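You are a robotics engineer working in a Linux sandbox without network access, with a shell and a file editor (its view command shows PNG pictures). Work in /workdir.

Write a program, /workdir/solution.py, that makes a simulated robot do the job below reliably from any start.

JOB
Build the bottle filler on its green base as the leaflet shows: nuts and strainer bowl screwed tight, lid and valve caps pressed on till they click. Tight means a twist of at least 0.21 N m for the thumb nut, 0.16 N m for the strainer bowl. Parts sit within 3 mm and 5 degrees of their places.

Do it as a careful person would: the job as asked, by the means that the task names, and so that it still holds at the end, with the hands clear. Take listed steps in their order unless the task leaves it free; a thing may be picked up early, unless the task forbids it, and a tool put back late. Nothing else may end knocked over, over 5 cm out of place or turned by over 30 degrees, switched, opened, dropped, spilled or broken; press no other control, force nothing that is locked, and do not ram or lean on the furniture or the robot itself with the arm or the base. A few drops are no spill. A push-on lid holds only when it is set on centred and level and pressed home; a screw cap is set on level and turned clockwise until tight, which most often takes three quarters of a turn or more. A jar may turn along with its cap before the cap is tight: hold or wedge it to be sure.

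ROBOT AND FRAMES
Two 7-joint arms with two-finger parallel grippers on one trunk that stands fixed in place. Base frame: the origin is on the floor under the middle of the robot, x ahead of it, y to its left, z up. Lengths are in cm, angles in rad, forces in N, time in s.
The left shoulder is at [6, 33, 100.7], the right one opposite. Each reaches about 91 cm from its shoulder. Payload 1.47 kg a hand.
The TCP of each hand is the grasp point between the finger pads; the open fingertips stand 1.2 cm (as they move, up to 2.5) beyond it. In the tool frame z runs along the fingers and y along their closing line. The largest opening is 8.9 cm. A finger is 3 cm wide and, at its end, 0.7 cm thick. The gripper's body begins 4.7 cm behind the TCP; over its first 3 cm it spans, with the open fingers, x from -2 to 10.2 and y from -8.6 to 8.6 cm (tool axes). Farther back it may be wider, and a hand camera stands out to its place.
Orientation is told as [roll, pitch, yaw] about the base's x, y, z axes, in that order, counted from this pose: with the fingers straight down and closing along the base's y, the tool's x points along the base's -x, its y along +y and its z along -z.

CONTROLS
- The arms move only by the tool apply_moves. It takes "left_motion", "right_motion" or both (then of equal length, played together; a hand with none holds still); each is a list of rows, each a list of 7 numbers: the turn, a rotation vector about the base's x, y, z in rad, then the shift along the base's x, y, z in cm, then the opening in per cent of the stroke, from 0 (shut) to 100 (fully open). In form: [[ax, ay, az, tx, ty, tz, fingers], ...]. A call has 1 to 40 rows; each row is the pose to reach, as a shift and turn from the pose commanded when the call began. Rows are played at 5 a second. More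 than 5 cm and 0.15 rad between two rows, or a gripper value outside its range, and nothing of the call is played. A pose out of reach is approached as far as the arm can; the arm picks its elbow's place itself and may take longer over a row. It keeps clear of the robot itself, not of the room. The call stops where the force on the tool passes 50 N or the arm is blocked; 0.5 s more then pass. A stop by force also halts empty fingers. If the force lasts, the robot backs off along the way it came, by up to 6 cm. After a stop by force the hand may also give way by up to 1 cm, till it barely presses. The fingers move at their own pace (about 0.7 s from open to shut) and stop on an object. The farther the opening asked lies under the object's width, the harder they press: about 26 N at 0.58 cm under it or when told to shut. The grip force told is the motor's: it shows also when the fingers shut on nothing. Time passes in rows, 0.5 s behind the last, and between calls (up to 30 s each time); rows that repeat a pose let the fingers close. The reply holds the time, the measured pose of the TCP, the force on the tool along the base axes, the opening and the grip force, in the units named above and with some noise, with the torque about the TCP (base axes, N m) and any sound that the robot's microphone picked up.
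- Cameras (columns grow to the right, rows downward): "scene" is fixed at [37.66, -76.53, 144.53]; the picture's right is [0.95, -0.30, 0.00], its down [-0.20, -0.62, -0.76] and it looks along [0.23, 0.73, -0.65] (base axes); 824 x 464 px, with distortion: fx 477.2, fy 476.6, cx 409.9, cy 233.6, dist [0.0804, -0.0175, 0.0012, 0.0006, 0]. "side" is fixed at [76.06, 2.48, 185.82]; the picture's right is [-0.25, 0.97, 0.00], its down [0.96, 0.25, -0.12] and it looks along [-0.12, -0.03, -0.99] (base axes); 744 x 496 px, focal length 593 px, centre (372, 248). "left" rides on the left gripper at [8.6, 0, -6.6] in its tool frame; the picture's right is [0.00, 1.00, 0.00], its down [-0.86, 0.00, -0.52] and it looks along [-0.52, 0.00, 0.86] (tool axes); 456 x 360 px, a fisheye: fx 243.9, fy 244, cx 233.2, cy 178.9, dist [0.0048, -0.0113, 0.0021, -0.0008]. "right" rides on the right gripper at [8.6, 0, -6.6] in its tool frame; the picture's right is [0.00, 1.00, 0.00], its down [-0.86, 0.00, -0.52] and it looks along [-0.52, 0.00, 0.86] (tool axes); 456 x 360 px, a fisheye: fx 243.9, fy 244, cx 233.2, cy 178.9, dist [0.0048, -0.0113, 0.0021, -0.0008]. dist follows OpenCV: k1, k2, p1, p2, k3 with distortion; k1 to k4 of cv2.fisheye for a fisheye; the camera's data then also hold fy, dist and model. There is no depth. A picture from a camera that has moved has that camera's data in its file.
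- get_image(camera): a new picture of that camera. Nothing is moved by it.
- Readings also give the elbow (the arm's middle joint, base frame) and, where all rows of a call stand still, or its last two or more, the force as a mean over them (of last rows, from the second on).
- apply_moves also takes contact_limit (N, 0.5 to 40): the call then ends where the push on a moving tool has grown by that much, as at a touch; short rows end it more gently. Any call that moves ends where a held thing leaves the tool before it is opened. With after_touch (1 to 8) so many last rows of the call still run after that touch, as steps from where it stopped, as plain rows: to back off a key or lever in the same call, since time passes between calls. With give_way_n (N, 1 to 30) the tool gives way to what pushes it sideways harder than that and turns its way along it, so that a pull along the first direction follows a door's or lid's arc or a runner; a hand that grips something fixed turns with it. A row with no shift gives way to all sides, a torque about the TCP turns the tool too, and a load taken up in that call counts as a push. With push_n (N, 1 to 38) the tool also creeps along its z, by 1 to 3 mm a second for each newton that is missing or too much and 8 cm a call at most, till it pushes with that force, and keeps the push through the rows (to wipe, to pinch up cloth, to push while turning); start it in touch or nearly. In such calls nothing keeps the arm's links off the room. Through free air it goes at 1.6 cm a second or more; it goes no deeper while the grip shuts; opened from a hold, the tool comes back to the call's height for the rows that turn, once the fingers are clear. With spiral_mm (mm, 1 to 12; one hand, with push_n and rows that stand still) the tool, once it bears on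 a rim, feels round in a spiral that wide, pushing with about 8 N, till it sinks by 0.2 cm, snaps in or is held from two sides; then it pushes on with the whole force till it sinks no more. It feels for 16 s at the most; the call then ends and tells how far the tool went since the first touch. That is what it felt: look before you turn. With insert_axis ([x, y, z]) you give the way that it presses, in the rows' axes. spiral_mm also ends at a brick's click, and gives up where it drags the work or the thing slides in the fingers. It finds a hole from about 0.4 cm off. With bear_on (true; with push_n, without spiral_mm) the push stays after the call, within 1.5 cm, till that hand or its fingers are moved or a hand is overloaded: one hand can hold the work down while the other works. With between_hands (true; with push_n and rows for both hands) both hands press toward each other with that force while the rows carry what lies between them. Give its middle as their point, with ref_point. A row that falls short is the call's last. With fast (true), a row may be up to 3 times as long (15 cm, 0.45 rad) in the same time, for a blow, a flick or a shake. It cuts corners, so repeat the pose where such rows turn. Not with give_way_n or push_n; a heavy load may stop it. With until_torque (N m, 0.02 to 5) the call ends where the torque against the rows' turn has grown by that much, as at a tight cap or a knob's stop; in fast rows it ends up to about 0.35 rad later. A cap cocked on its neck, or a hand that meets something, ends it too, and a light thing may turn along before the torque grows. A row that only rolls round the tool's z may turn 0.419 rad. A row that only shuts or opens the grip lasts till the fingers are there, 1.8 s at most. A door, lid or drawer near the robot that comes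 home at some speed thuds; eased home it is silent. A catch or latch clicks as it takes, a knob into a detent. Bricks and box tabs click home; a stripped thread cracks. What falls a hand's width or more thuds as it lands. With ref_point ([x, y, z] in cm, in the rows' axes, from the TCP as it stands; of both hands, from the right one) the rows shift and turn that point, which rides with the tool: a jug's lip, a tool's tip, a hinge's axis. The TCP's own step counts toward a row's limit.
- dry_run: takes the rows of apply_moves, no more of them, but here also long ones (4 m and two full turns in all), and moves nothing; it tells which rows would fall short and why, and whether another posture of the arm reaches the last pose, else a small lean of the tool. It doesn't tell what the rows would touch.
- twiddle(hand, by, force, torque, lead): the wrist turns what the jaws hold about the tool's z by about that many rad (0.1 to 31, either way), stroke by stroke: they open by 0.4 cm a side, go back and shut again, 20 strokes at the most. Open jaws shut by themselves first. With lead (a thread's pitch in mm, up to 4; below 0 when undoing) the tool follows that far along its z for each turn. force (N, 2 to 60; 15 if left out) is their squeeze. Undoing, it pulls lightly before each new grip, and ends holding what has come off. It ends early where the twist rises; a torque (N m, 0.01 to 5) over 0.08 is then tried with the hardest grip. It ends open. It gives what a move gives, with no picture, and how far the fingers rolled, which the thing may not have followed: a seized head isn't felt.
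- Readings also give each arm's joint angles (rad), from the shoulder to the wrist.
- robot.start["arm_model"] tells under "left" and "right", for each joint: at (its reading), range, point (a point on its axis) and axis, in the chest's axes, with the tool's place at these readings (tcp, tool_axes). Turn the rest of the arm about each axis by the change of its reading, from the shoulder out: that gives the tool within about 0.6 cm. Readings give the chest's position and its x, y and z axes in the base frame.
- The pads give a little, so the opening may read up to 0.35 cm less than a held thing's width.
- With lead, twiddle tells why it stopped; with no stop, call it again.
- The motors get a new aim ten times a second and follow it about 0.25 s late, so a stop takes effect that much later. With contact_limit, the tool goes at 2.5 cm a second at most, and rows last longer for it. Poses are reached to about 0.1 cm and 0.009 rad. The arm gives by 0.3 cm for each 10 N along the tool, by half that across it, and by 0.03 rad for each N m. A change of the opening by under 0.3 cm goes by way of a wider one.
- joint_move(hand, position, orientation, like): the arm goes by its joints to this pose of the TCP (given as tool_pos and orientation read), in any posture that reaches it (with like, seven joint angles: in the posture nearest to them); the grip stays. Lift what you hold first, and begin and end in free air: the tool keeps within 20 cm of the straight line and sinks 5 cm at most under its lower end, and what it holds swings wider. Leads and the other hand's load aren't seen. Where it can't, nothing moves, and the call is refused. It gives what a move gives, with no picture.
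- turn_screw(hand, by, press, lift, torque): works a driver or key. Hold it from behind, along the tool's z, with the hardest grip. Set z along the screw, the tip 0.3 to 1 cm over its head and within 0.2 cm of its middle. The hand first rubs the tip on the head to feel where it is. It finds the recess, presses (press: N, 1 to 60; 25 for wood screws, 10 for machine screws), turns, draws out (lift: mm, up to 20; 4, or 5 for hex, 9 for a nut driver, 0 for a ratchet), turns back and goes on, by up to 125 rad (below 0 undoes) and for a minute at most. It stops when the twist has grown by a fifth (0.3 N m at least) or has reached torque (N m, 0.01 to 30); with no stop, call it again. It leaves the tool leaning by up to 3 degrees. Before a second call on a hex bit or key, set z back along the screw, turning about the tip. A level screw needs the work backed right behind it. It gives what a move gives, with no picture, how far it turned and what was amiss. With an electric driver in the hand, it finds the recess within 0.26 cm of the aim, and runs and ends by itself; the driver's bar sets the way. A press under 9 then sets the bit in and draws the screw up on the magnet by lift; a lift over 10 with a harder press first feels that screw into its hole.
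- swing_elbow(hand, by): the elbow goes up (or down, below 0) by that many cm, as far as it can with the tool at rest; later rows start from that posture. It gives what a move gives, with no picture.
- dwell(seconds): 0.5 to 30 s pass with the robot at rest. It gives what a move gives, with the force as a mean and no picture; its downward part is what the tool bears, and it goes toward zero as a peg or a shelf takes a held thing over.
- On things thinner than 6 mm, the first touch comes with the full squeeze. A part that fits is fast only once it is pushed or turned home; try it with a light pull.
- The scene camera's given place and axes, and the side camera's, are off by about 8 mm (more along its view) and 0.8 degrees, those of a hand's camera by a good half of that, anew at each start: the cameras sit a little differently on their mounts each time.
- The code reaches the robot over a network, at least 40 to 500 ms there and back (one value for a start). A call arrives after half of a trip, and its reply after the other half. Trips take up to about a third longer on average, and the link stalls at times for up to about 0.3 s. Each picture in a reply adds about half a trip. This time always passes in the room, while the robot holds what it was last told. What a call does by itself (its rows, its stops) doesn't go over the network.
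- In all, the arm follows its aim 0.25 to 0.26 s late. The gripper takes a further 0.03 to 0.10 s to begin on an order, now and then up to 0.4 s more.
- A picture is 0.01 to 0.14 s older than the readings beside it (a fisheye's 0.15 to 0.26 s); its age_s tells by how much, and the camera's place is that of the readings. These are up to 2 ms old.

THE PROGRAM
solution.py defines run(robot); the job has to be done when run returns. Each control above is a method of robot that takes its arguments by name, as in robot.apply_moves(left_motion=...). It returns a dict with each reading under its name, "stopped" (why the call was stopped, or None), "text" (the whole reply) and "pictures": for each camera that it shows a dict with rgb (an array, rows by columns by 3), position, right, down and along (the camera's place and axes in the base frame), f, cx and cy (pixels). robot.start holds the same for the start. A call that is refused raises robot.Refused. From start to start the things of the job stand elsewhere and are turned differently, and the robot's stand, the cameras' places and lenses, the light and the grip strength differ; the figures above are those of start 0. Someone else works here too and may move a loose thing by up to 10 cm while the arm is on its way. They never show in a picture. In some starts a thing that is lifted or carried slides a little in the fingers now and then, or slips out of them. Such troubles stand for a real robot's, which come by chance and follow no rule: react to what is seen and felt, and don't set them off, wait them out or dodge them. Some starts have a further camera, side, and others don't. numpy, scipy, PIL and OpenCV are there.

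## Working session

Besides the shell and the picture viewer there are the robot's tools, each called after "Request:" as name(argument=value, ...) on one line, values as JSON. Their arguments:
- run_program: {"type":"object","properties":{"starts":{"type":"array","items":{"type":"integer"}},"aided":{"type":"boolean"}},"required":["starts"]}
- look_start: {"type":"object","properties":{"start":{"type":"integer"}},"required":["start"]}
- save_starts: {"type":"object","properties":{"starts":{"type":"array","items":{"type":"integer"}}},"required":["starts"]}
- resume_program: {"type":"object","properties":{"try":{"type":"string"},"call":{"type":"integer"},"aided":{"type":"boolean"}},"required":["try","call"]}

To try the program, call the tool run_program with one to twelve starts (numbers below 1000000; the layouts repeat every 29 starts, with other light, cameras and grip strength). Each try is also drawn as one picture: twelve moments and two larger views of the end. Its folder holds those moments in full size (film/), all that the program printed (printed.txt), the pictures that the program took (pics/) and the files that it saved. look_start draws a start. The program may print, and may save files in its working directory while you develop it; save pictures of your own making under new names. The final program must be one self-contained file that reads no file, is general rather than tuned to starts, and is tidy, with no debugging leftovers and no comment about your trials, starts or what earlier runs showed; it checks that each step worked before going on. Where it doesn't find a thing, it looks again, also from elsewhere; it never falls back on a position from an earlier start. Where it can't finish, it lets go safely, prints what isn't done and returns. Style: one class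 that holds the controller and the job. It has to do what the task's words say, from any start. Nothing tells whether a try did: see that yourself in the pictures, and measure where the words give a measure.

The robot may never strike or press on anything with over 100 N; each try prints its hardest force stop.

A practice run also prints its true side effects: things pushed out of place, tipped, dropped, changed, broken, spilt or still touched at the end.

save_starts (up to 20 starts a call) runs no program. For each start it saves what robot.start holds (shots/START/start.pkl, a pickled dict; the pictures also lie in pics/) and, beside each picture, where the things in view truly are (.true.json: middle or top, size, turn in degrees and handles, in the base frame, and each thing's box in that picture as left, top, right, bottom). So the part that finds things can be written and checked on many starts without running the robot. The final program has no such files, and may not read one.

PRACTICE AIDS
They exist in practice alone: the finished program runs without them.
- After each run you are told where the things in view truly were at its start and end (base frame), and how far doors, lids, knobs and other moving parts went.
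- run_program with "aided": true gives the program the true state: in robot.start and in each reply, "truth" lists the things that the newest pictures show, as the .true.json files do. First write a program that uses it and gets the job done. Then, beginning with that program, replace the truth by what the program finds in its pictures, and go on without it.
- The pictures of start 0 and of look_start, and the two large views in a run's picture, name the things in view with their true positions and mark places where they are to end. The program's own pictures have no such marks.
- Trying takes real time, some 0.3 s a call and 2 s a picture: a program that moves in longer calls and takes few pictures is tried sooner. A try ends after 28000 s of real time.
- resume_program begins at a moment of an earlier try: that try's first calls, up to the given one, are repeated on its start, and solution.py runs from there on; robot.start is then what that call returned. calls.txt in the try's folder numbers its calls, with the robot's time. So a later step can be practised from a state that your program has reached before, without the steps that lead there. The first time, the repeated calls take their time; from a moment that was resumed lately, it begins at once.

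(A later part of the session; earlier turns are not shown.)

```bash
cd /workdir; ls; wc -l src/*; cat src/a_head.py
```

```text
b1.py
b2.py
b3.py
b4.py
b5.py
b6.py
ba.py
build.py
c1.py
dev.py
e1.py
ed.py
ev.py
f1.py
geo.py
lib0.py
mock.py
mont.py
pics
q.py
runs
sh.py
shots
solution.py
src
start0
t1.py
t10.py
t2.py
t3.py
t4.py
t5.py
t6.py
t7.py
t8.py
t9.py
u1.py
u2.py
v
w1.py
w2.py
w3.py
w4.py
w5.py
w6.py
w7.py
w8.py
x1.py
  297 src/a_head.py
  370 src/b_see.py
  288 src/c_move.py
  408 src/d_job.py
   85 src/z_dev.py
 1448 total
"""Builds the bottle filler on its green base, in the order of the leaflet.

The hand cameras are calibrated on the base. Parts are found by their colour and
measured by fitting their edges: on the bench, in the fingers and once in place.
Lengths are in cm; yaw, tilt and lean are in degrees.
"""
import re
from functools import lru_cache, partial
from types import SimpleNamespace as Record

import cv2
import numpy as np
from scipy.ndimage import gaussian_filter1d
from scipy.optimize import least_squares
from scipy.spatial.transform import Rotation

HANDS = ("left", "right")
UP = np.array([0.0, 0.0, 1.0])
FINGERS_DOWN = np.diag([-1.0, 1.0, -1.0])
STROKE = 8.9
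SPREAD = 1.0
FRONT = 50.5
SHOULDERS = {"left": (6.0, 33.0, 0.0), "right": (6.0, -33.0, 0.0)}


def frame(position=(0, 0, 0), turn=(0, 0, 0)):
    """A pose from a position and turns about x, y and z."""
    pose = np.eye(4)
    pose[:3, :3] = Rotation.from_euler("xyz", turn, degrees=True).as_matrix()
    pose[:3, 3] = position
    return pose


def tool_frame(position, yaw, tilt=0.0, roll=0.0):
    """A hand's pose. With a tilt above 0 the fingers point toward the camera's side."""
    pose = frame(position, (roll, tilt, yaw))
    pose[:3, :3] = pose[:3, :3] @ FINGERS_DOWN
    return pose


def tool_angles(pose):
    roll, tilt, yaw = Rotation.from_matrix(pose[:3, :3] @ FINGERS_DOWN).as_euler("xyz", degrees=True)
    return np.array([yaw % 360, tilt, roll])


def nudge(step):
    """A pose from a shift and a rotation vector."""
    pose = np.eye(4)
    pose[:3, :3] = Rotation.from_rotvec(np.array(step[3:6], float)).as_matrix()
    pose[:3, 3] = step[:3]
    return pose


def shifted(pose, by):
    pose = pose.copy()
    pose[:3, 3] += by
    return pose


def place(pose, points):
    points = np.asarray(points)
    return (points.reshape(-1, 3) @ pose[:3, :3].T + pose[:3, 3]).reshape(points.shape)


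def inverse(pose):
    return np.linalg.inv(pose)


def yaw_of(pose):
    return np.degrees(np.arctan2(pose[1, 0], pose[0, 0]))


def lean_of(pose):
    return np.degrees(np.arccos(np.clip(pose[2, 2], -1, 1)))


def box(hx, hy, z0, z1, x=0.0, y=0.0):
    """A solid: middle, half sizes and whether it is round."""
    return x, y, (z0 + z1) / 2, hx, hy, (z1 - z0) / 2, False


def drum(radius, z0, z1, x=0.0, y=0.0):
    return x, y, (z0 + z1) / 2, radius, radius, (z1 - z0) / 2, True


def line(start, end, spacing=0.4):
    """Points along an edge, each with the edge's direction."""
    start, end = np.array(start, float), np.array(end, float)
    length = np.linalg.norm(end - start)
    count = max(2, int(length / spacing))
    points = start + (end - start) * ((np.arange(count) + 1) / (count + 1))[:, None]
    return np.hstack([points, np.tile((end - start) / length, (count, 1))])


def ring(radius, z, x=0.0, y=0.0, spacing=0.22):
    angle = np.linspace(0, 2 * np.pi, max(8, int(2 * np.pi * radius / spacing)), endpoint=False)
    cos, sin, zero = np.cos(angle), np.sin(angle), 0 * angle
    return np.column_stack([x + radius * cos, y + radius * sin, z + zero, -sin, cos, zero])


def oblong(hx, hy, z, x=0.0, y=0.0, spacing=0.4):
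    corners = [(x + a * hx, y + b * hy, z) for a, b in ((1, 1), (-1, 1), (-1, -1), (1, -1))]
    return np.vstack([line(corners[i - 1], corners[i], spacing) for i in range(4)])


def outline(solid, z, grow=0.0, spacing=1.0):
    x, y, _, hx, hy, _, is_round = solid
    if is_round:
        return ring(hx + grow, z, x, y, spacing)[:, :3]
    corners = [(x + a * (hx + grow), y + b * (hy + grow), z) for a in (-1, 1) for b in (-1, 1)]
    return np.vstack([corners, oblong(hx + grow, hy + grow, z, x, y, spacing)[:, :3]])


def skin(solid, spacing=1.2, grow=0.0):
    """Points on a solid's surface."""
    x, y, z, _, _, hz, _ = solid
    hz = max(hz + grow, 0.0)
    levels = np.linspace(z - hz, z + hz, 2 + int(2 * hz / spacing))
    return np.vstack([outline(solid, level, grow, spacing) for level in levels] + [[x, y, z - hz], [x, y, z + hz]])


@lru_cache(maxsize=None)
def hull(solid):
    return np.vstack([outline(solid, solid[2] + side * solid[5], 0.1, 2.0) for side in (-1, 1)])


def distance(solids, points):
    """How far each point lies outside the nearest solid; below 0 inside."""
    offset = np.abs(points[..., None, :] - solids[:, :3])
    radius = solids[:, 3] * solids[:, 6]
    ex, ey = offset[..., 0] - solids[:, 3] + radius, offset[..., 1] - solids[:, 4] + radius
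    flat = np.hypot(np.maximum(ex, 0), np.maximum(ey, 0)) + np.minimum(np.maximum(ex, ey), 0) - radius
    high = offset[..., 2] - solids[:, 5]
    return (np.hypot(np.maximum(flat, 0), np.maximum(high, 0)) + np.minimum(np.maximum(flat, high), 0)).min(-1)


def hidden(solids, eye, points, grow):
    """Whether a solid lies between each point and the eye."""
    ray = (eye - points)[:, None] + 1e-9
    start = points[:, None] - solids[:, :3]
    half = solids[:, 3:6] + grow
    first, second = (-half - start) / ray, (half - start) / ray
    enter, leave = np.minimum(first, second).max(-1), np.maximum(first, second).min(-1)
    a = (ray[..., :2] ** 2).sum(-1)
    b = (ray[..., :2] * start[..., :2]).sum(-1)
    root = np.sqrt(np.maximum(b * b - a * ((start[..., :2] ** 2).sum(-1) - half[:, 0] ** 2), 0))
    is_round = solids[:, 6] > 0
    enter = np.where(is_round, np.maximum(enter, (-b - root) / a), enter)
    leave = np.where(is_round, np.minimum(leave, (-b + root) / a), leave)
    return ((leave > np.maximum(enter, 0)) & (enter < 1)).any(1)


def fingertip(opening):
    """How far the fingertips stand beyond the TCP: the fingers swing on links."""
    return np.sqrt(5.5 ** 2 - (opening / 2 - 0.9) ** 2) - 3.0


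def hand_solids(opening):
    """The fingers, body and camera of a hand, in its tool frame."""
    tip, inner = fingertip(opening), opening / 2
    solids = []
    for side in (-1, 1):
        solids += [box(1.55, 0.37, tip - 4.0, tip, y=side * (inner + 0.37)),
                   box(1.0, 0.35, tip - 4.0, tip - 1.1, y=side * (inner + 1.0)),
                   box(1.5, 0.95, tip - 7.0, tip - 4.0, y=side * (inner + 1.0)),
                   box(0.9, 0.8, tip - 7.0, tip - 4.6, y=side * (inner + 2.5)),
                   box(0.8, 0.8, tip - 8.0, tip - 5.8, y=side * (inner + 3.9))]
    return solids + [box(2.7, 5.2, -9.0, -4.7, x=0.3), box(3.6, 5.0, -15.0, -9.0), drum(4.4, -28.0, -15.0),
                     box(1.3, 2.0, -12.0, -8.3, x=-4.3), box(1.9, 1.7, -10.0, -6.3, x=9.3)]


@lru_cache(maxsize=None)
def hand_shape(opening):
    solids = hand_solids(opening)
    return np.array(solids, float), np.vstack([skin(solid, 0.6 if solid[4] < 0.5 else 2.0) for solid in solids])


def between(start, end, pace, turn=0.13):
    """Evenly spaced tool poses up to end. The yaw never passes 0, where the wrist has its stop."""
    angles = tool_angles(start), tool_angles(end)
    shift = end[:3, 3] - start[:3, 3]
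    count = int(max(np.linalg.norm(shift) / pace, np.radians(np.abs(angles[1] - angles[0]).sum()) / turn)) + 1
    return [tool_frame(start[:3, 3] + share * shift, *(angles[0] + share * (angles[1] - angles[0])))
            for share in np.arange(1, count + 1) / count]


def step_to(start, end):
    """The rotation vector and the shift, along the base's axes, from one pose to another."""
    return np.r_[Rotation.from_matrix(end[:3, :3] @ start[:3, :3].T).as_rotvec(), end[:3, 3] - start[:3, 3]]


def stepped(pose, step):
    return shifted(frame(pose[:3, 3]) @ nudge([0, 0, 0, *step[:3]]) @ frame(-pose[:3, 3]) @ pose, step[3:])


def grasp_frame(width, low, tilt, sideways=False):
    """A tool pose whose pads, shut to this width, span the z axis with their low corner at the given height.
    Sideways, they also stay off the bench while the thing lies on its side."""
    pose, tip = tool_frame((0, 0, 0), 0, tilt), fingertip(width)
    across, *corners = place(pose, [(-0.8 * np.clip(tilt / 30, -1, 1), 0, tip), (-1.5, 0, tip), (1.5, 0, tip)])
    if sideways:
        side = -np.sign(tilt)
        across[0] = side * (max(side * corner[0] for corner in corners) - min(width / 2 - 0.35, 1.3))
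    return shifted(pose, (-across[0], 0, low - min(corner[2] for corner in corners)))


def kind(name, colour, solids, edges, walls=(), patch=None, turns=(0,), leans=(0,), grip=(None, None, None)):
    """A sort of thing, with its origin under its middle and its length along y.

    edges and walls (radius, from, to) are what a camera sees of it; patch is the solid that shows its
    colour; turns are the yaws at which it looks the same (None: all) and leans those at which it can
    rest. grip is the width that the fingers span, and the height on it that they have to stay above:
    while it stands, and once it has fallen over.
    """
    patch = patch or solids[0]
    spacing, slack = max(0.8, max(patch[3:6]) / 6), max(0.2, patch[3] / 12)
    points = np.vstack([skin(solid, 1.5 * spacing) for solid in solids])
    return Record(name=name, colour=colour, solids=np.array(solids, float), edges=np.vstack(edges), walls=walls,
                  skin=points, middle=(points.max(0) + points.min(0)) / 2, half=np.ptp(points, axis=0) / 2,
                  core=skin(patch, spacing, -slack), height=points[:, 2].max(), turns=turns, leans=leans,
                  halo=np.array([outline(patch, patch[2] + side * patch[5], slack + 0.5, spacing) for side in (-1, 1)]),
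                  width=grip[0], hold_above=grip[1], pinch=grip[2])


def resting(sort, lean):
    """The pose of a thing that rests at this lean on the plane z = 0."""
    pose = frame(turn=(0, lean, 0))
    if sort is LEAFLET:
        return shifted(pose, 0.6 * UP)
    return shifted(pose, (-place(pose, sort.core)[:, 0].mean(), 0, -place(pose, sort.skin)[:, 2].min()))


def new_thing(sort, pose, sunk=0.0):
    """sunk is how deep it stands in its holder; trace, its edges as the camera saw them when it was gripped;
    missed, once it isn't where it was last seen, says near what point and in which seats to look for it."""
    return Record(kind=sort, pose=pose, sunk=sunk, missed=None, built=sort.width is None, trace=None)


def new_seat(pose, depth=0.0, hands=HANDS, tilts=range(0, 61, 5), slack=0.5, drop=0.0, tray=False, fasten=None):
    """Where a thing is to be let go. depth is how far it goes in, slack how high it may stop and still be in,
    and drop how far it sinks from there by itself. In a tray, one end may catch on the rim."""
    return Record(pose=pose, depth=depth, hands=hands, tilts=tilts, slack=slack, drop=drop, tray=tray, fasten=fasten)


SOCKETS = {"left": 13.5, "right": -13.5}
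STATIONS = (-9.0, -3.5, 2.0)
INLET = 7.6
PLATE = 1.0

BASE = kind("base", "green",
            [box(4.5, 17, 0, PLATE), box(3.4, 8.45, PLATE, 1.55, y=-3.5)]
            + [box(1.8, 1.8, PLATE, 4.2, y=y) for y in SOCKETS.values()],
            [oblong(4.47, 16.97, 0.88, spacing=0.6), oblong(0.83, 2.83, PLATE, -2.18, 8.4, 0.3),
             oblong(3.37, 8.46, 1.48, y=-3.5, spacing=0.8), oblong(3.04, 8.03, 1.41, y=-3.5, spacing=0.8)]
            + [oblong(half, half, z, y=y) for y in SOCKETS.values() for half, z in ((1.79, 4.07), (1.39, 4.17))]
            + [ring(0.33, PLATE, x, y) for x in (-3.51, 3.51) for y in (-16.09, 16.09)])
LEAFLET = kind("leaflet", "paper", [box(14.9, 20.8, -0.4, 0, x=14.9)], [oblong(14.9, 20.8, 0, x=14.9, spacing=0.8)],
               leans=(-60,))
RACK = kind("rack", "brown", [box(2.0, 7.4, 0, 7.0), box(2.0, 4.9, 0, 3.8, y=12.3)],
            [oblong(2.0, 7.4, 7.0), oblong(2.0, 4.9, 3.8, y=12.3)] + [ring(1.27, 8.3, y=y) for y in (-4.8, 0, 4.8)])
PAN = kind("drip pan", "orange", [box(2.8, 7.8, 0, 1.8)],
           [oblong(2.8, 7.83, 1.65), oblong(2.52, 7.52, 1.7, spacing=0.6)], turns=(0, 180), grip=(5.6, 0.85, 1.3))
NEST = kind("bottle nest", "dark", [box(2.4, 7.4, 0, 2.8)],
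            [oblong(2.39, 7.38, 2.72), oblong(2.39, 7.38, 0.03)]
            + [ring(1.7, 2.8, y=y, spacing=0.35) for y in (-5.5, 0, 5.5)], turns=(0, 180), grip=(4.8, 1.7, 2.2))
BOTTLE = kind("bottle", "pale", [drum(1.5, 0, 5.4), drum(1.15, 5.4, 6.6), drum(0.92, 6.6, 8.2)],
              [ring(1.44, 0.15), ring(1.49, 3.05), ring(1.5, 5.1), ring(0.9, 8.2)],
              walls=[(1.5, 0.4, 5.2), (0.92, 7.0, 8.1)], turns=None, leans=(0, 90), grip=(3.0, 3.0, 2.8))
COLUMN = kind("column", "steel", [box(1.25, 1.25, 0, 13), drum(0.4, 13, 17)],
              [oblong(1.23, 1.23, 12.95, spacing=0.25), ring(0.36, 16.9)]
              + [line((x, y, 0), (x, y, 13), 0.6) for x in (-1.23, 1.23) for y in (-1.23, 1.23)],
              walls=[(0.4, 13.2, 16.8)], turns=(0, 90, 180, 270), leans=(0, 90), grip=(2.5, 10.6, 5.5))
MANIFOLD = kind("manifold", "white", [box(1.8, 15.5, 0, 2.55), drum(0.85, 2.55, 3.8, y=INLET)],
                [oblong(1.82, 15.52, 2.52, spacing=0.6), ring(0.56, 3.75, y=INLET), ring(0.85, 3.7, y=INLET)]
                + [ring(0.55, 2.55, y=y) for y in SOCKETS.values()] + [ring(1.02, 2.55, y=y) for y in STATIONS],
                patch=box(1.8, 15.5, 2.3, 2.55), grip=(3.6, 0.35, 1.5))
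NUT = kind("thumb nut", "dark", [drum(1.52, 0.5, 1.7), drum(1.15, 0, 0.5)],
           [ring(1.48, 1.58), ring(0.36, 1.66), ring(1.5, 0.55), ring(1.14, 0.02)],
           walls=[(1.52, 0.6, 1.5)], turns=None, leans=(0, 90, 180), grip=(3.05, 0.3, 0.3))
BOWL = kind("strainer bowl", "pale", [drum(2.6, 1.4, 5.9), drum(1.9, 0, 1.4)],
            [ring(2.6, 5.85), ring(2.38, 5.9), ring(2.52, 1.42), ring(1.9, 0.05)], walls=[(2.6, 1.8, 5.7)],
            turns=None, leans=(0, 90, 180), grip=(5.2, 2.4, 1.8))
STRAINER = kind("strainer", "orange", [drum(2.2, 0, 3.8)], [ring(2.17, 3.72), ring(1.87, 3.78), ring(2.2, 3.15)],
                walls=[(2.15, 0.4, 3.4)], patch=drum(2.2, 3.5, 3.8), turns=None, leans=(0, 90, 180),
                grip=(4.4, 2.7, 1.2))
LID = kind("lid", "blue", [drum(2.87, 0, 1.3), drum(0.6, 1.3, 3.6)],
           [ring(2.85, 1.22), ring(2.87, 0.03), ring(0.31, 3.6), ring(0.75, 1.3)],
           walls=[(2.87, 0.1, 1.1), (0.56, 1.6, 3.4)], turns=None, grip=(5.74, 0.25, 0.25))
SPOUT = kind("spout", "brass", [drum(1.3, 6.0, 7.4), drum(0.5, 7.4, 8.6), drum(0.9, 3.2, 6.0), drum(0.4, 0, 3.2)],
             [ring(1.26, 7.33), ring(0.47, 8.45), ring(1.3, 6.05)], walls=[(1.3, 6.1, 7.2), (0.5, 7.5, 8.4)],
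             turns=None, leans=(0, 81.5), grip=(2.6, 6.25, 6.2))
CAP = kind("valve cap", "red", [drum(1.48, 0.6, 2.0), drum(1.1, 0, 0.6)],
           [ring(1.46, 1.8), ring(1.46, 0.65), ring(1.05, 0.02)], walls=[(1.47, 0.7, 1.7)],
           turns=None, leans=(0, 90, 180), grip=(2.95, 0.5, 0.3))

LOOSE = [(PAN, 1), (NEST, 1), (MANIFOLD, 1), (BOWL, 1), (LID, 1), (STRAINER, 1), (BOTTLE, 3), (NUT, 2), (CAP, 3)]
RACK_SLOTS = [(COLUMN, (0, y, 0.6), 3.2) for y in (9.8, 15.0)] + [(SPOUT, (0, y, 1.0), 6.0) for y in (-4.8, 0, 4.8)]
```

```bash
cd /workdir; cat src/c_move.py
```

```text
    # ---------------------------------------------------------------- reach and clearance

    def spare_reach(self, hand, pose):
        """How much farther from the shoulder the arm could hold this pose."""
        wrist = pose[:3, 3] - 24.7 * pose[:3, 2] - self.shoulder[hand]
        along = wrist @ pose[:3, 2]
        return 64.9 - np.hypot(along, np.sqrt(wrist @ wrist - along ** 2) - 7.6)

    def within_reach(self, hand, pose, spare):
        inward = (self.shoulder[hand] - pose[:3, 3]) * (1, 1, 0)
        inward /= np.linalg.norm(inward)
        for _ in range(4):
            lack = spare - self.spare_reach(hand, pose)
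            if lack <= 0:
                break
            pose = shifted(pose, inward * lack)
        return pose

    def gaps(self, pose, solids, points, skip=None):
        """The distances from a body at this pose to the bench and to each thing near it."""
        points, back = place(pose, points), inverse(pose)
        low, high = points.min(0) - 4, points.max(0) + 4
        gaps = [points[:, 2].min() - self.bench]
        for thing in self.things:
            middle, half = place(thing.pose, thing.kind.middle), np.abs(thing.pose[:3, :3]) @ thing.kind.half
            if thing is skip or (middle + half < low).any() or (middle - half > high).any():
                continue
            local = place(inverse(thing.pose), points)
            local = local[(np.abs(local - thing.kind.middle) < thing.kind.half + 4).all(1)]
            if len(local):
                gaps.append(min(distance(thing.kind.solids, local).min(),
                                distance(solids, place(back @ thing.pose, thing.kind.skin)).min()))
        return np.array(gaps)

    def clearance(self, hand, pose, load=None):
        """How near the hand, and its load, would come to anything at this pose."""
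        if load is None:
            return self.gaps(pose, *hand_shape(self.opening[hand])).min()
        thing = load.thing
        return min(self.gaps(pose, *hand_shape(thing.kind.width), thing).min(),
                   self.gaps(pose @ load.grip, thing.kind.solids, thing.kind.skin, thing).min())

    # ---------------------------------------------------------------- moving

    def call(self, control, **arguments):
        """Calls the robot and keeps track of what the hand holds."""
        reply = self.reading = getattr(self.robot, control)(**arguments)
        if self.held:
            hand, thing = self.held.hand, self.held.thing
            thing.pose = self.measured(hand) @ self.held.grip
            if "left the tool" in reply["text"] or reply[hand + "_grip_width"] < self.held.width - 0.5:
                self.lose_held()
        return reply

    def lose_held(self):
        held, self.held = self.held, None
        print("The", held.thing.kind.name, "slipped out of the fingers.")
        self.note("slipped", held.thing)
        held.thing.missed = Record(near=held.thing.pose[:2, 3], seats=[held.origin, held.seat])
        held.thing.pose, held.thing.trace = held.origin.pose, None
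        self.lose_aim(held.hand)
        self.grip(held.hand, held.width + SPREAD)
        self.rise(held.hand, 4.0)

    @staticmethod
    def miss(thing):
        thing.missed = Record(near=thing.pose[:2, 3], seats=[new_seat(thing.pose, thing.sunk)])

    def lose_aim(self, hand):
        self.aim[hand], self.samples[hand] = self.measured(hand), 1

    def play(self, hand, poses, **options):
        """Plays the poses as rows. Says whether they were played to their end with nothing lost."""
        for first in range(0, len(poses), 22):
            part, held = poses[first:first + 22], self.held
            rows = [[*step_to(self.aim[hand], pose).tolist(), 100 * self.opening[hand] / STROKE] for pose in part]
            reply = self.call("apply_moves", **{hand + "_motion": rows}, **options)
            if reply["stopped"] or "out of reach" in reply["text"] or held is not self.held:
                self.lose_aim(hand)
                return False
            self.aim[hand] = part[-1]
        return True

    def settle(self, hand, pose):
        """Comes to rest at a pose nearby, and learns from the reading what pose is really commanded."""
        if not self.play(hand, between(self.aim[hand], pose, 1.0) + [pose]):
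            return False
        self.samples[hand] = min(self.samples[hand] + 1, 5)
        self.aim[hand] = stepped(pose, step_to(pose, self.measured(hand)) / self.samples[hand])
        return True

    def grip(self, hand, opening):
        self.opening[hand] = round(float(np.clip(opening, 0, STROKE)), 2)
        self.play(hand, [self.aim[hand]] * 2)

    def lower(self, hand, pose, force, pace=0.4):
        """Goes straight to the pose until it meets something. Says whether the way was free."""
        return self.play(hand, between(self.aim[hand], pose, pace) + [pose], contact_limit=force)

    def rise(self, hand, by):
        """Goes straight up. Where the arm is too short for that, an empty hand leans; else it stops lower."""
        start = self.aim[hand]
        yaw, tilt, roll = tool_angles(start)
        goals = [tool_frame(start[:3, 3] + UP * by, yaw, tilt + lean, roll) for lean in range(0, 1 if self.held else 22, 3)]
        goals += [shifted(start, UP * less) for less in np.arange(by, 0, -0.2)]
        goal = next((goal for goal in goals if self.spare_reach(hand, goal) > 0.3), start)
        return self.play(hand, between(start, goal, 1.2) + [goal])

    def ways(self, hand, start, goal, spare, load):
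        """Ways to the goal, as lists of corners, the cheapest first. Height costs more than a detour."""
        ways = [[]]
        for level in np.arange(min(start[2, 3], goal[2, 3]), self.bench + 44, 3.0):
            over = [shifted(pose, UP * max(0.0, level - pose[2, 3])) for pose in (start, goal)]
            ways += [over[:1], over[1:], over]
            for aside in ((-6, 0, 0), (-11, 0, 0), (-20, 0, 0), (6, 0, 0), (0, 7, 0), (0, -7, 0)):
                near = [shifted(pose, aside) for pose in over]
                ways += [[over[0], near[0], over[1]], [over[0], near[1], over[1]], [over[0], *near, over[1]],
                         [near[0], over[1]], near]
        ways = [[start] + [self.within_reach(hand, pose, spare) for pose in way] + [goal] for way in ways]

        def cost(way):
            corners = np.array([pose[:3, 3] for pose in way])
            over_edge = load is not None and corners[:, 0].min() < min(start[0, 3], goal[0, 3], FRONT + 5)
            return (np.linalg.norm(np.diff(corners, axis=0), axis=1).sum() + corners[:, 2].max() + 0.5 * len(way)
                    + 100 * over_edge + 1000 * (corners[1:, 0].min() < 38))

        return sorted(ways, key=cost)

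    def route(self, hand, start, goal, load):
        """The poses along a short way that is clear and within reach, or None."""
        spare = min(2.0, self.spare_reach(hand, start), self.spare_reach(hand, goal))
        ends = [(pose[:3, 3], self.clearance(hand, pose, load)) for pose in (start, goal)]
        known = {}

        def is_clear(pose, margin):
            needed = min([margin] + [gap - 0.25 + 0.25 * np.linalg.norm(pose[:3, 3] - at) for at, gap in ends])
            return self.clearance(hand, pose, load) > needed

        def leg_is_clear(a, b, margin):
            key = a.tobytes(), b.tobytes(), margin
            if key not in known:
                poses = between(a, b, min(1.5, 1.5 * margin), 0.07)
                known[key] = all(is_clear(self.within_reach(hand, poses[index], spare), margin)
                                 for index in self.random.permutation(len(poses)))
            return known[key]

        ways = self.ways(hand, start, goal, spare, load)
        for margin in (3.0, 2.0, 1.0, 0.6)[load is None:]:
            for way in ways:
                legs = [(a, b) for a, b in zip(way, way[1:]) if not np.allclose(a, b)]
                if all(leg_is_clear(a, b, margin) for a, b in legs):
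                    path = [start]
                    for a, b in legs:
                        for pose in between(a, b, 3.0 if load else 4.4):
                            path += between(path[-1], self.within_reach(hand, pose, spare), 4.8, 0.148)
                        path.append(path[-1])
                    return path[1:]
        return None

    def travel(self, hand, goal):
        """Takes the empty hand to the goal, rising first if it is hemmed in. Says whether it got there."""
        path = self.route(hand, self.aim[hand], goal, None)
        if path is None and self.clearance(hand, self.aim[hand]) < 2 and self.rise(hand, 3.0):
            path = self.route(hand, self.aim[hand], goal, None)
        return path is not None and self.play(hand, path) and self.settle(hand, goal)

    def rest_pose(self, hand):
        return tool_frame(self.shoulder[hand] * (1, 1.2, 0) + (40, 0, self.bench + 27), 180)

    def park(self, hand):
        goal = self.rest_pose(hand)
        for _ in range(3):
            if np.linalg.norm(goal[:3, 3] - self.aim[hand][:3, 3]) < 3 or self.travel(hand, goal):
                return
            self.rise(hand, 3.0)
        raise RuntimeError(f"the {hand} hand can't get clear")

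    def take_over(self, hand):
        """Clears the bench for one hand."""
        self.park(HANDS[1 - HANDS.index(hand)])

    # ---------------------------------------------------------------- looking about

    def look_at(self, hand, target, yaw=180, away=34.0):
        """A picture of a point from the clear and reachable place that is nearest to the given yaw, or None."""
        options = [(turn, tilt) for turn in range(90, 271, 30) for tilt in (25, 35, 15, 45)]
        for turn, tilt in sorted(options, key=lambda option: abs(option[0] - yaw) + 2 * abs(option[1] - 26)):
            pose = tool_frame((0, 0, 0), turn, tilt)
            eye = pose @ self.mount[hand]
            pose = shifted(pose, target - place(eye, (0, -0.08 * away, away)))
            if self.spare_reach(hand, pose) > 2 and self.clearance(hand, pose) > 2.5 and self.travel(hand, pose):
                return self.look(hand)
        return None

    def sweep(self, yaw):
        """Pictures that cover the bench."""
        views = []
        for hand, side, targets in (("left", 1, ((62, 34), (77, 28), (78, 4), (60, 2))),
                                    ("right", -1, ((62, -40), (66, -22), (78, -6)))):
            self.take_over(hand)
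            self.opening[hand] = STROKE
            views += [self.look_at(hand, np.array([x, y, self.bench]), 180 + side * (yaw - 180)) for x, y in targets]
        return [view for view in views if view]

    def search(self, views, wanted, fallen=False):
        """Finds things in the views, and sweeps the bench from other sides for those that don't show."""
        for yaw in (None, 120, 240, 180):
            if yaw:
                views[:] = self.sweep(yaw)
            lacking = [sort.name for sort, count in wanted if not self.find(views, sort, count, fallen)]
            if not lacking:
                return
        raise RuntimeError("can't find the " + ", ".join(lacking))

    def fill_rack(self):
        rack = self.all_of(RACK)[0]
        self.things += [new_thing(sort, rack.pose @ frame(at), sunk) for sort, at, sunk in RACK_SLOTS]

    def survey(self):
        """Calibrates the cameras and finds everything on the bench."""
        for hand in HANDS:
            self.call("joint_move", hand=hand, position=self.rest_pose(hand)[:3, 3].tolist(),
                      orientation=[0, 0, np.pi], like=[0, 0, 0, 1.7, 0, 1.7, 0])
            self.lose_aim(hand)
        views = self.sweep(180)
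        self.search(views, [(BASE, 1), (RACK, 1)])
        self.base = self.all_of(BASE)[0]
        self.fill_rack()
        close = []
        for hand, side in (("right", -1), ("left", 1)):
            self.take_over(hand)
            for x, y, z, yaw, tilt in ((0, 11, 16, -90, 30), (0, 7, 13, -10, 25), (-4.5, 7, 14, 60, 0),
                                       (-6.5, 5, 16, 120, -20)):
                if self.travel(hand, tool_frame(place(self.base.pose, (x, side * y, z)), 180 + side * yaw, tilt)):
                    close.append(self.look(hand))
        self.calibrate(views + close)
        for hand in HANDS:
            self.aim[hand] = shifted(self.aim[hand], self.arm_error[hand])
        self.things = [self.base]
        self.search(views, [(LEAFLET, 1), (RACK, 1)])
        self.fill_rack()
        self.search(views, LOOSE)

    def take_stock(self, view):
        """Marks the loose things that this view doesn't show where they were."""
        for thing in self.things:
            if not thing.built and not thing.missed:
                share = self.colour_share(view, thing, thing.pose)
                if share is not None and share < 0.2 and self.confirm([view], thing) is None:
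                    self.note("missed", thing, share)
                    self.miss(thing)

    def confirm(self, views, thing, needed=0.45):
        """The pose of a thing near where it is thought to be, if the views bear it out."""
        result = self.fit_standing(views, thing)
        shares = [self.colour_share(view, thing, result.pose) for view in views]
        share = max((share for share in shares if share is not None), default=1.0)
        self.note("confirm", thing, result, share)
        return result.pose if result.agree > (needed if share > 0.4 else 0.68) else None

    def try_seats(self, views, thing):
        """Looks whether a missed thing stands in one of the seats where it may be."""
        for seat in thing.missed.seats:
            pose = self.confirm(views, new_thing(thing.kind, shifted(seat.pose, -seat.drop * UP)), 0.6)
            if pose is not None:
                thing.pose, thing.sunk, thing.missed = pose, seat.depth + seat.drop, None
                return

    def find_missed(self):
        """Looks for the things that aren't where they were: round about, then over the whole bench."""
        while any(thing.missed for thing in self.things):
            thing = next(thing for thing in self.things if thing.missed)
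            x, y = thing.missed.near
            hand = "left" if y > 0 else "right"
            self.take_over(hand)
            self.opening[hand] = STROKE
            target = np.array([max(x, FRONT + 6), y, self.bench + 2])
            views = [view for view in (self.look_at(hand, target, yaw, 30.0) for yaw in (120, 180, 240)) if view]
            for view in views:
                self.take_stock(view)
            for other in self.things:
                if other.missed:
                    self.try_seats(views, other)
            if thing.missed:
                known = sum(not other.missed for other in self.all_of(thing.kind))
                self.search(views, [(thing.kind, known + 1)], fallen=True)
            self.note("found", thing)
```

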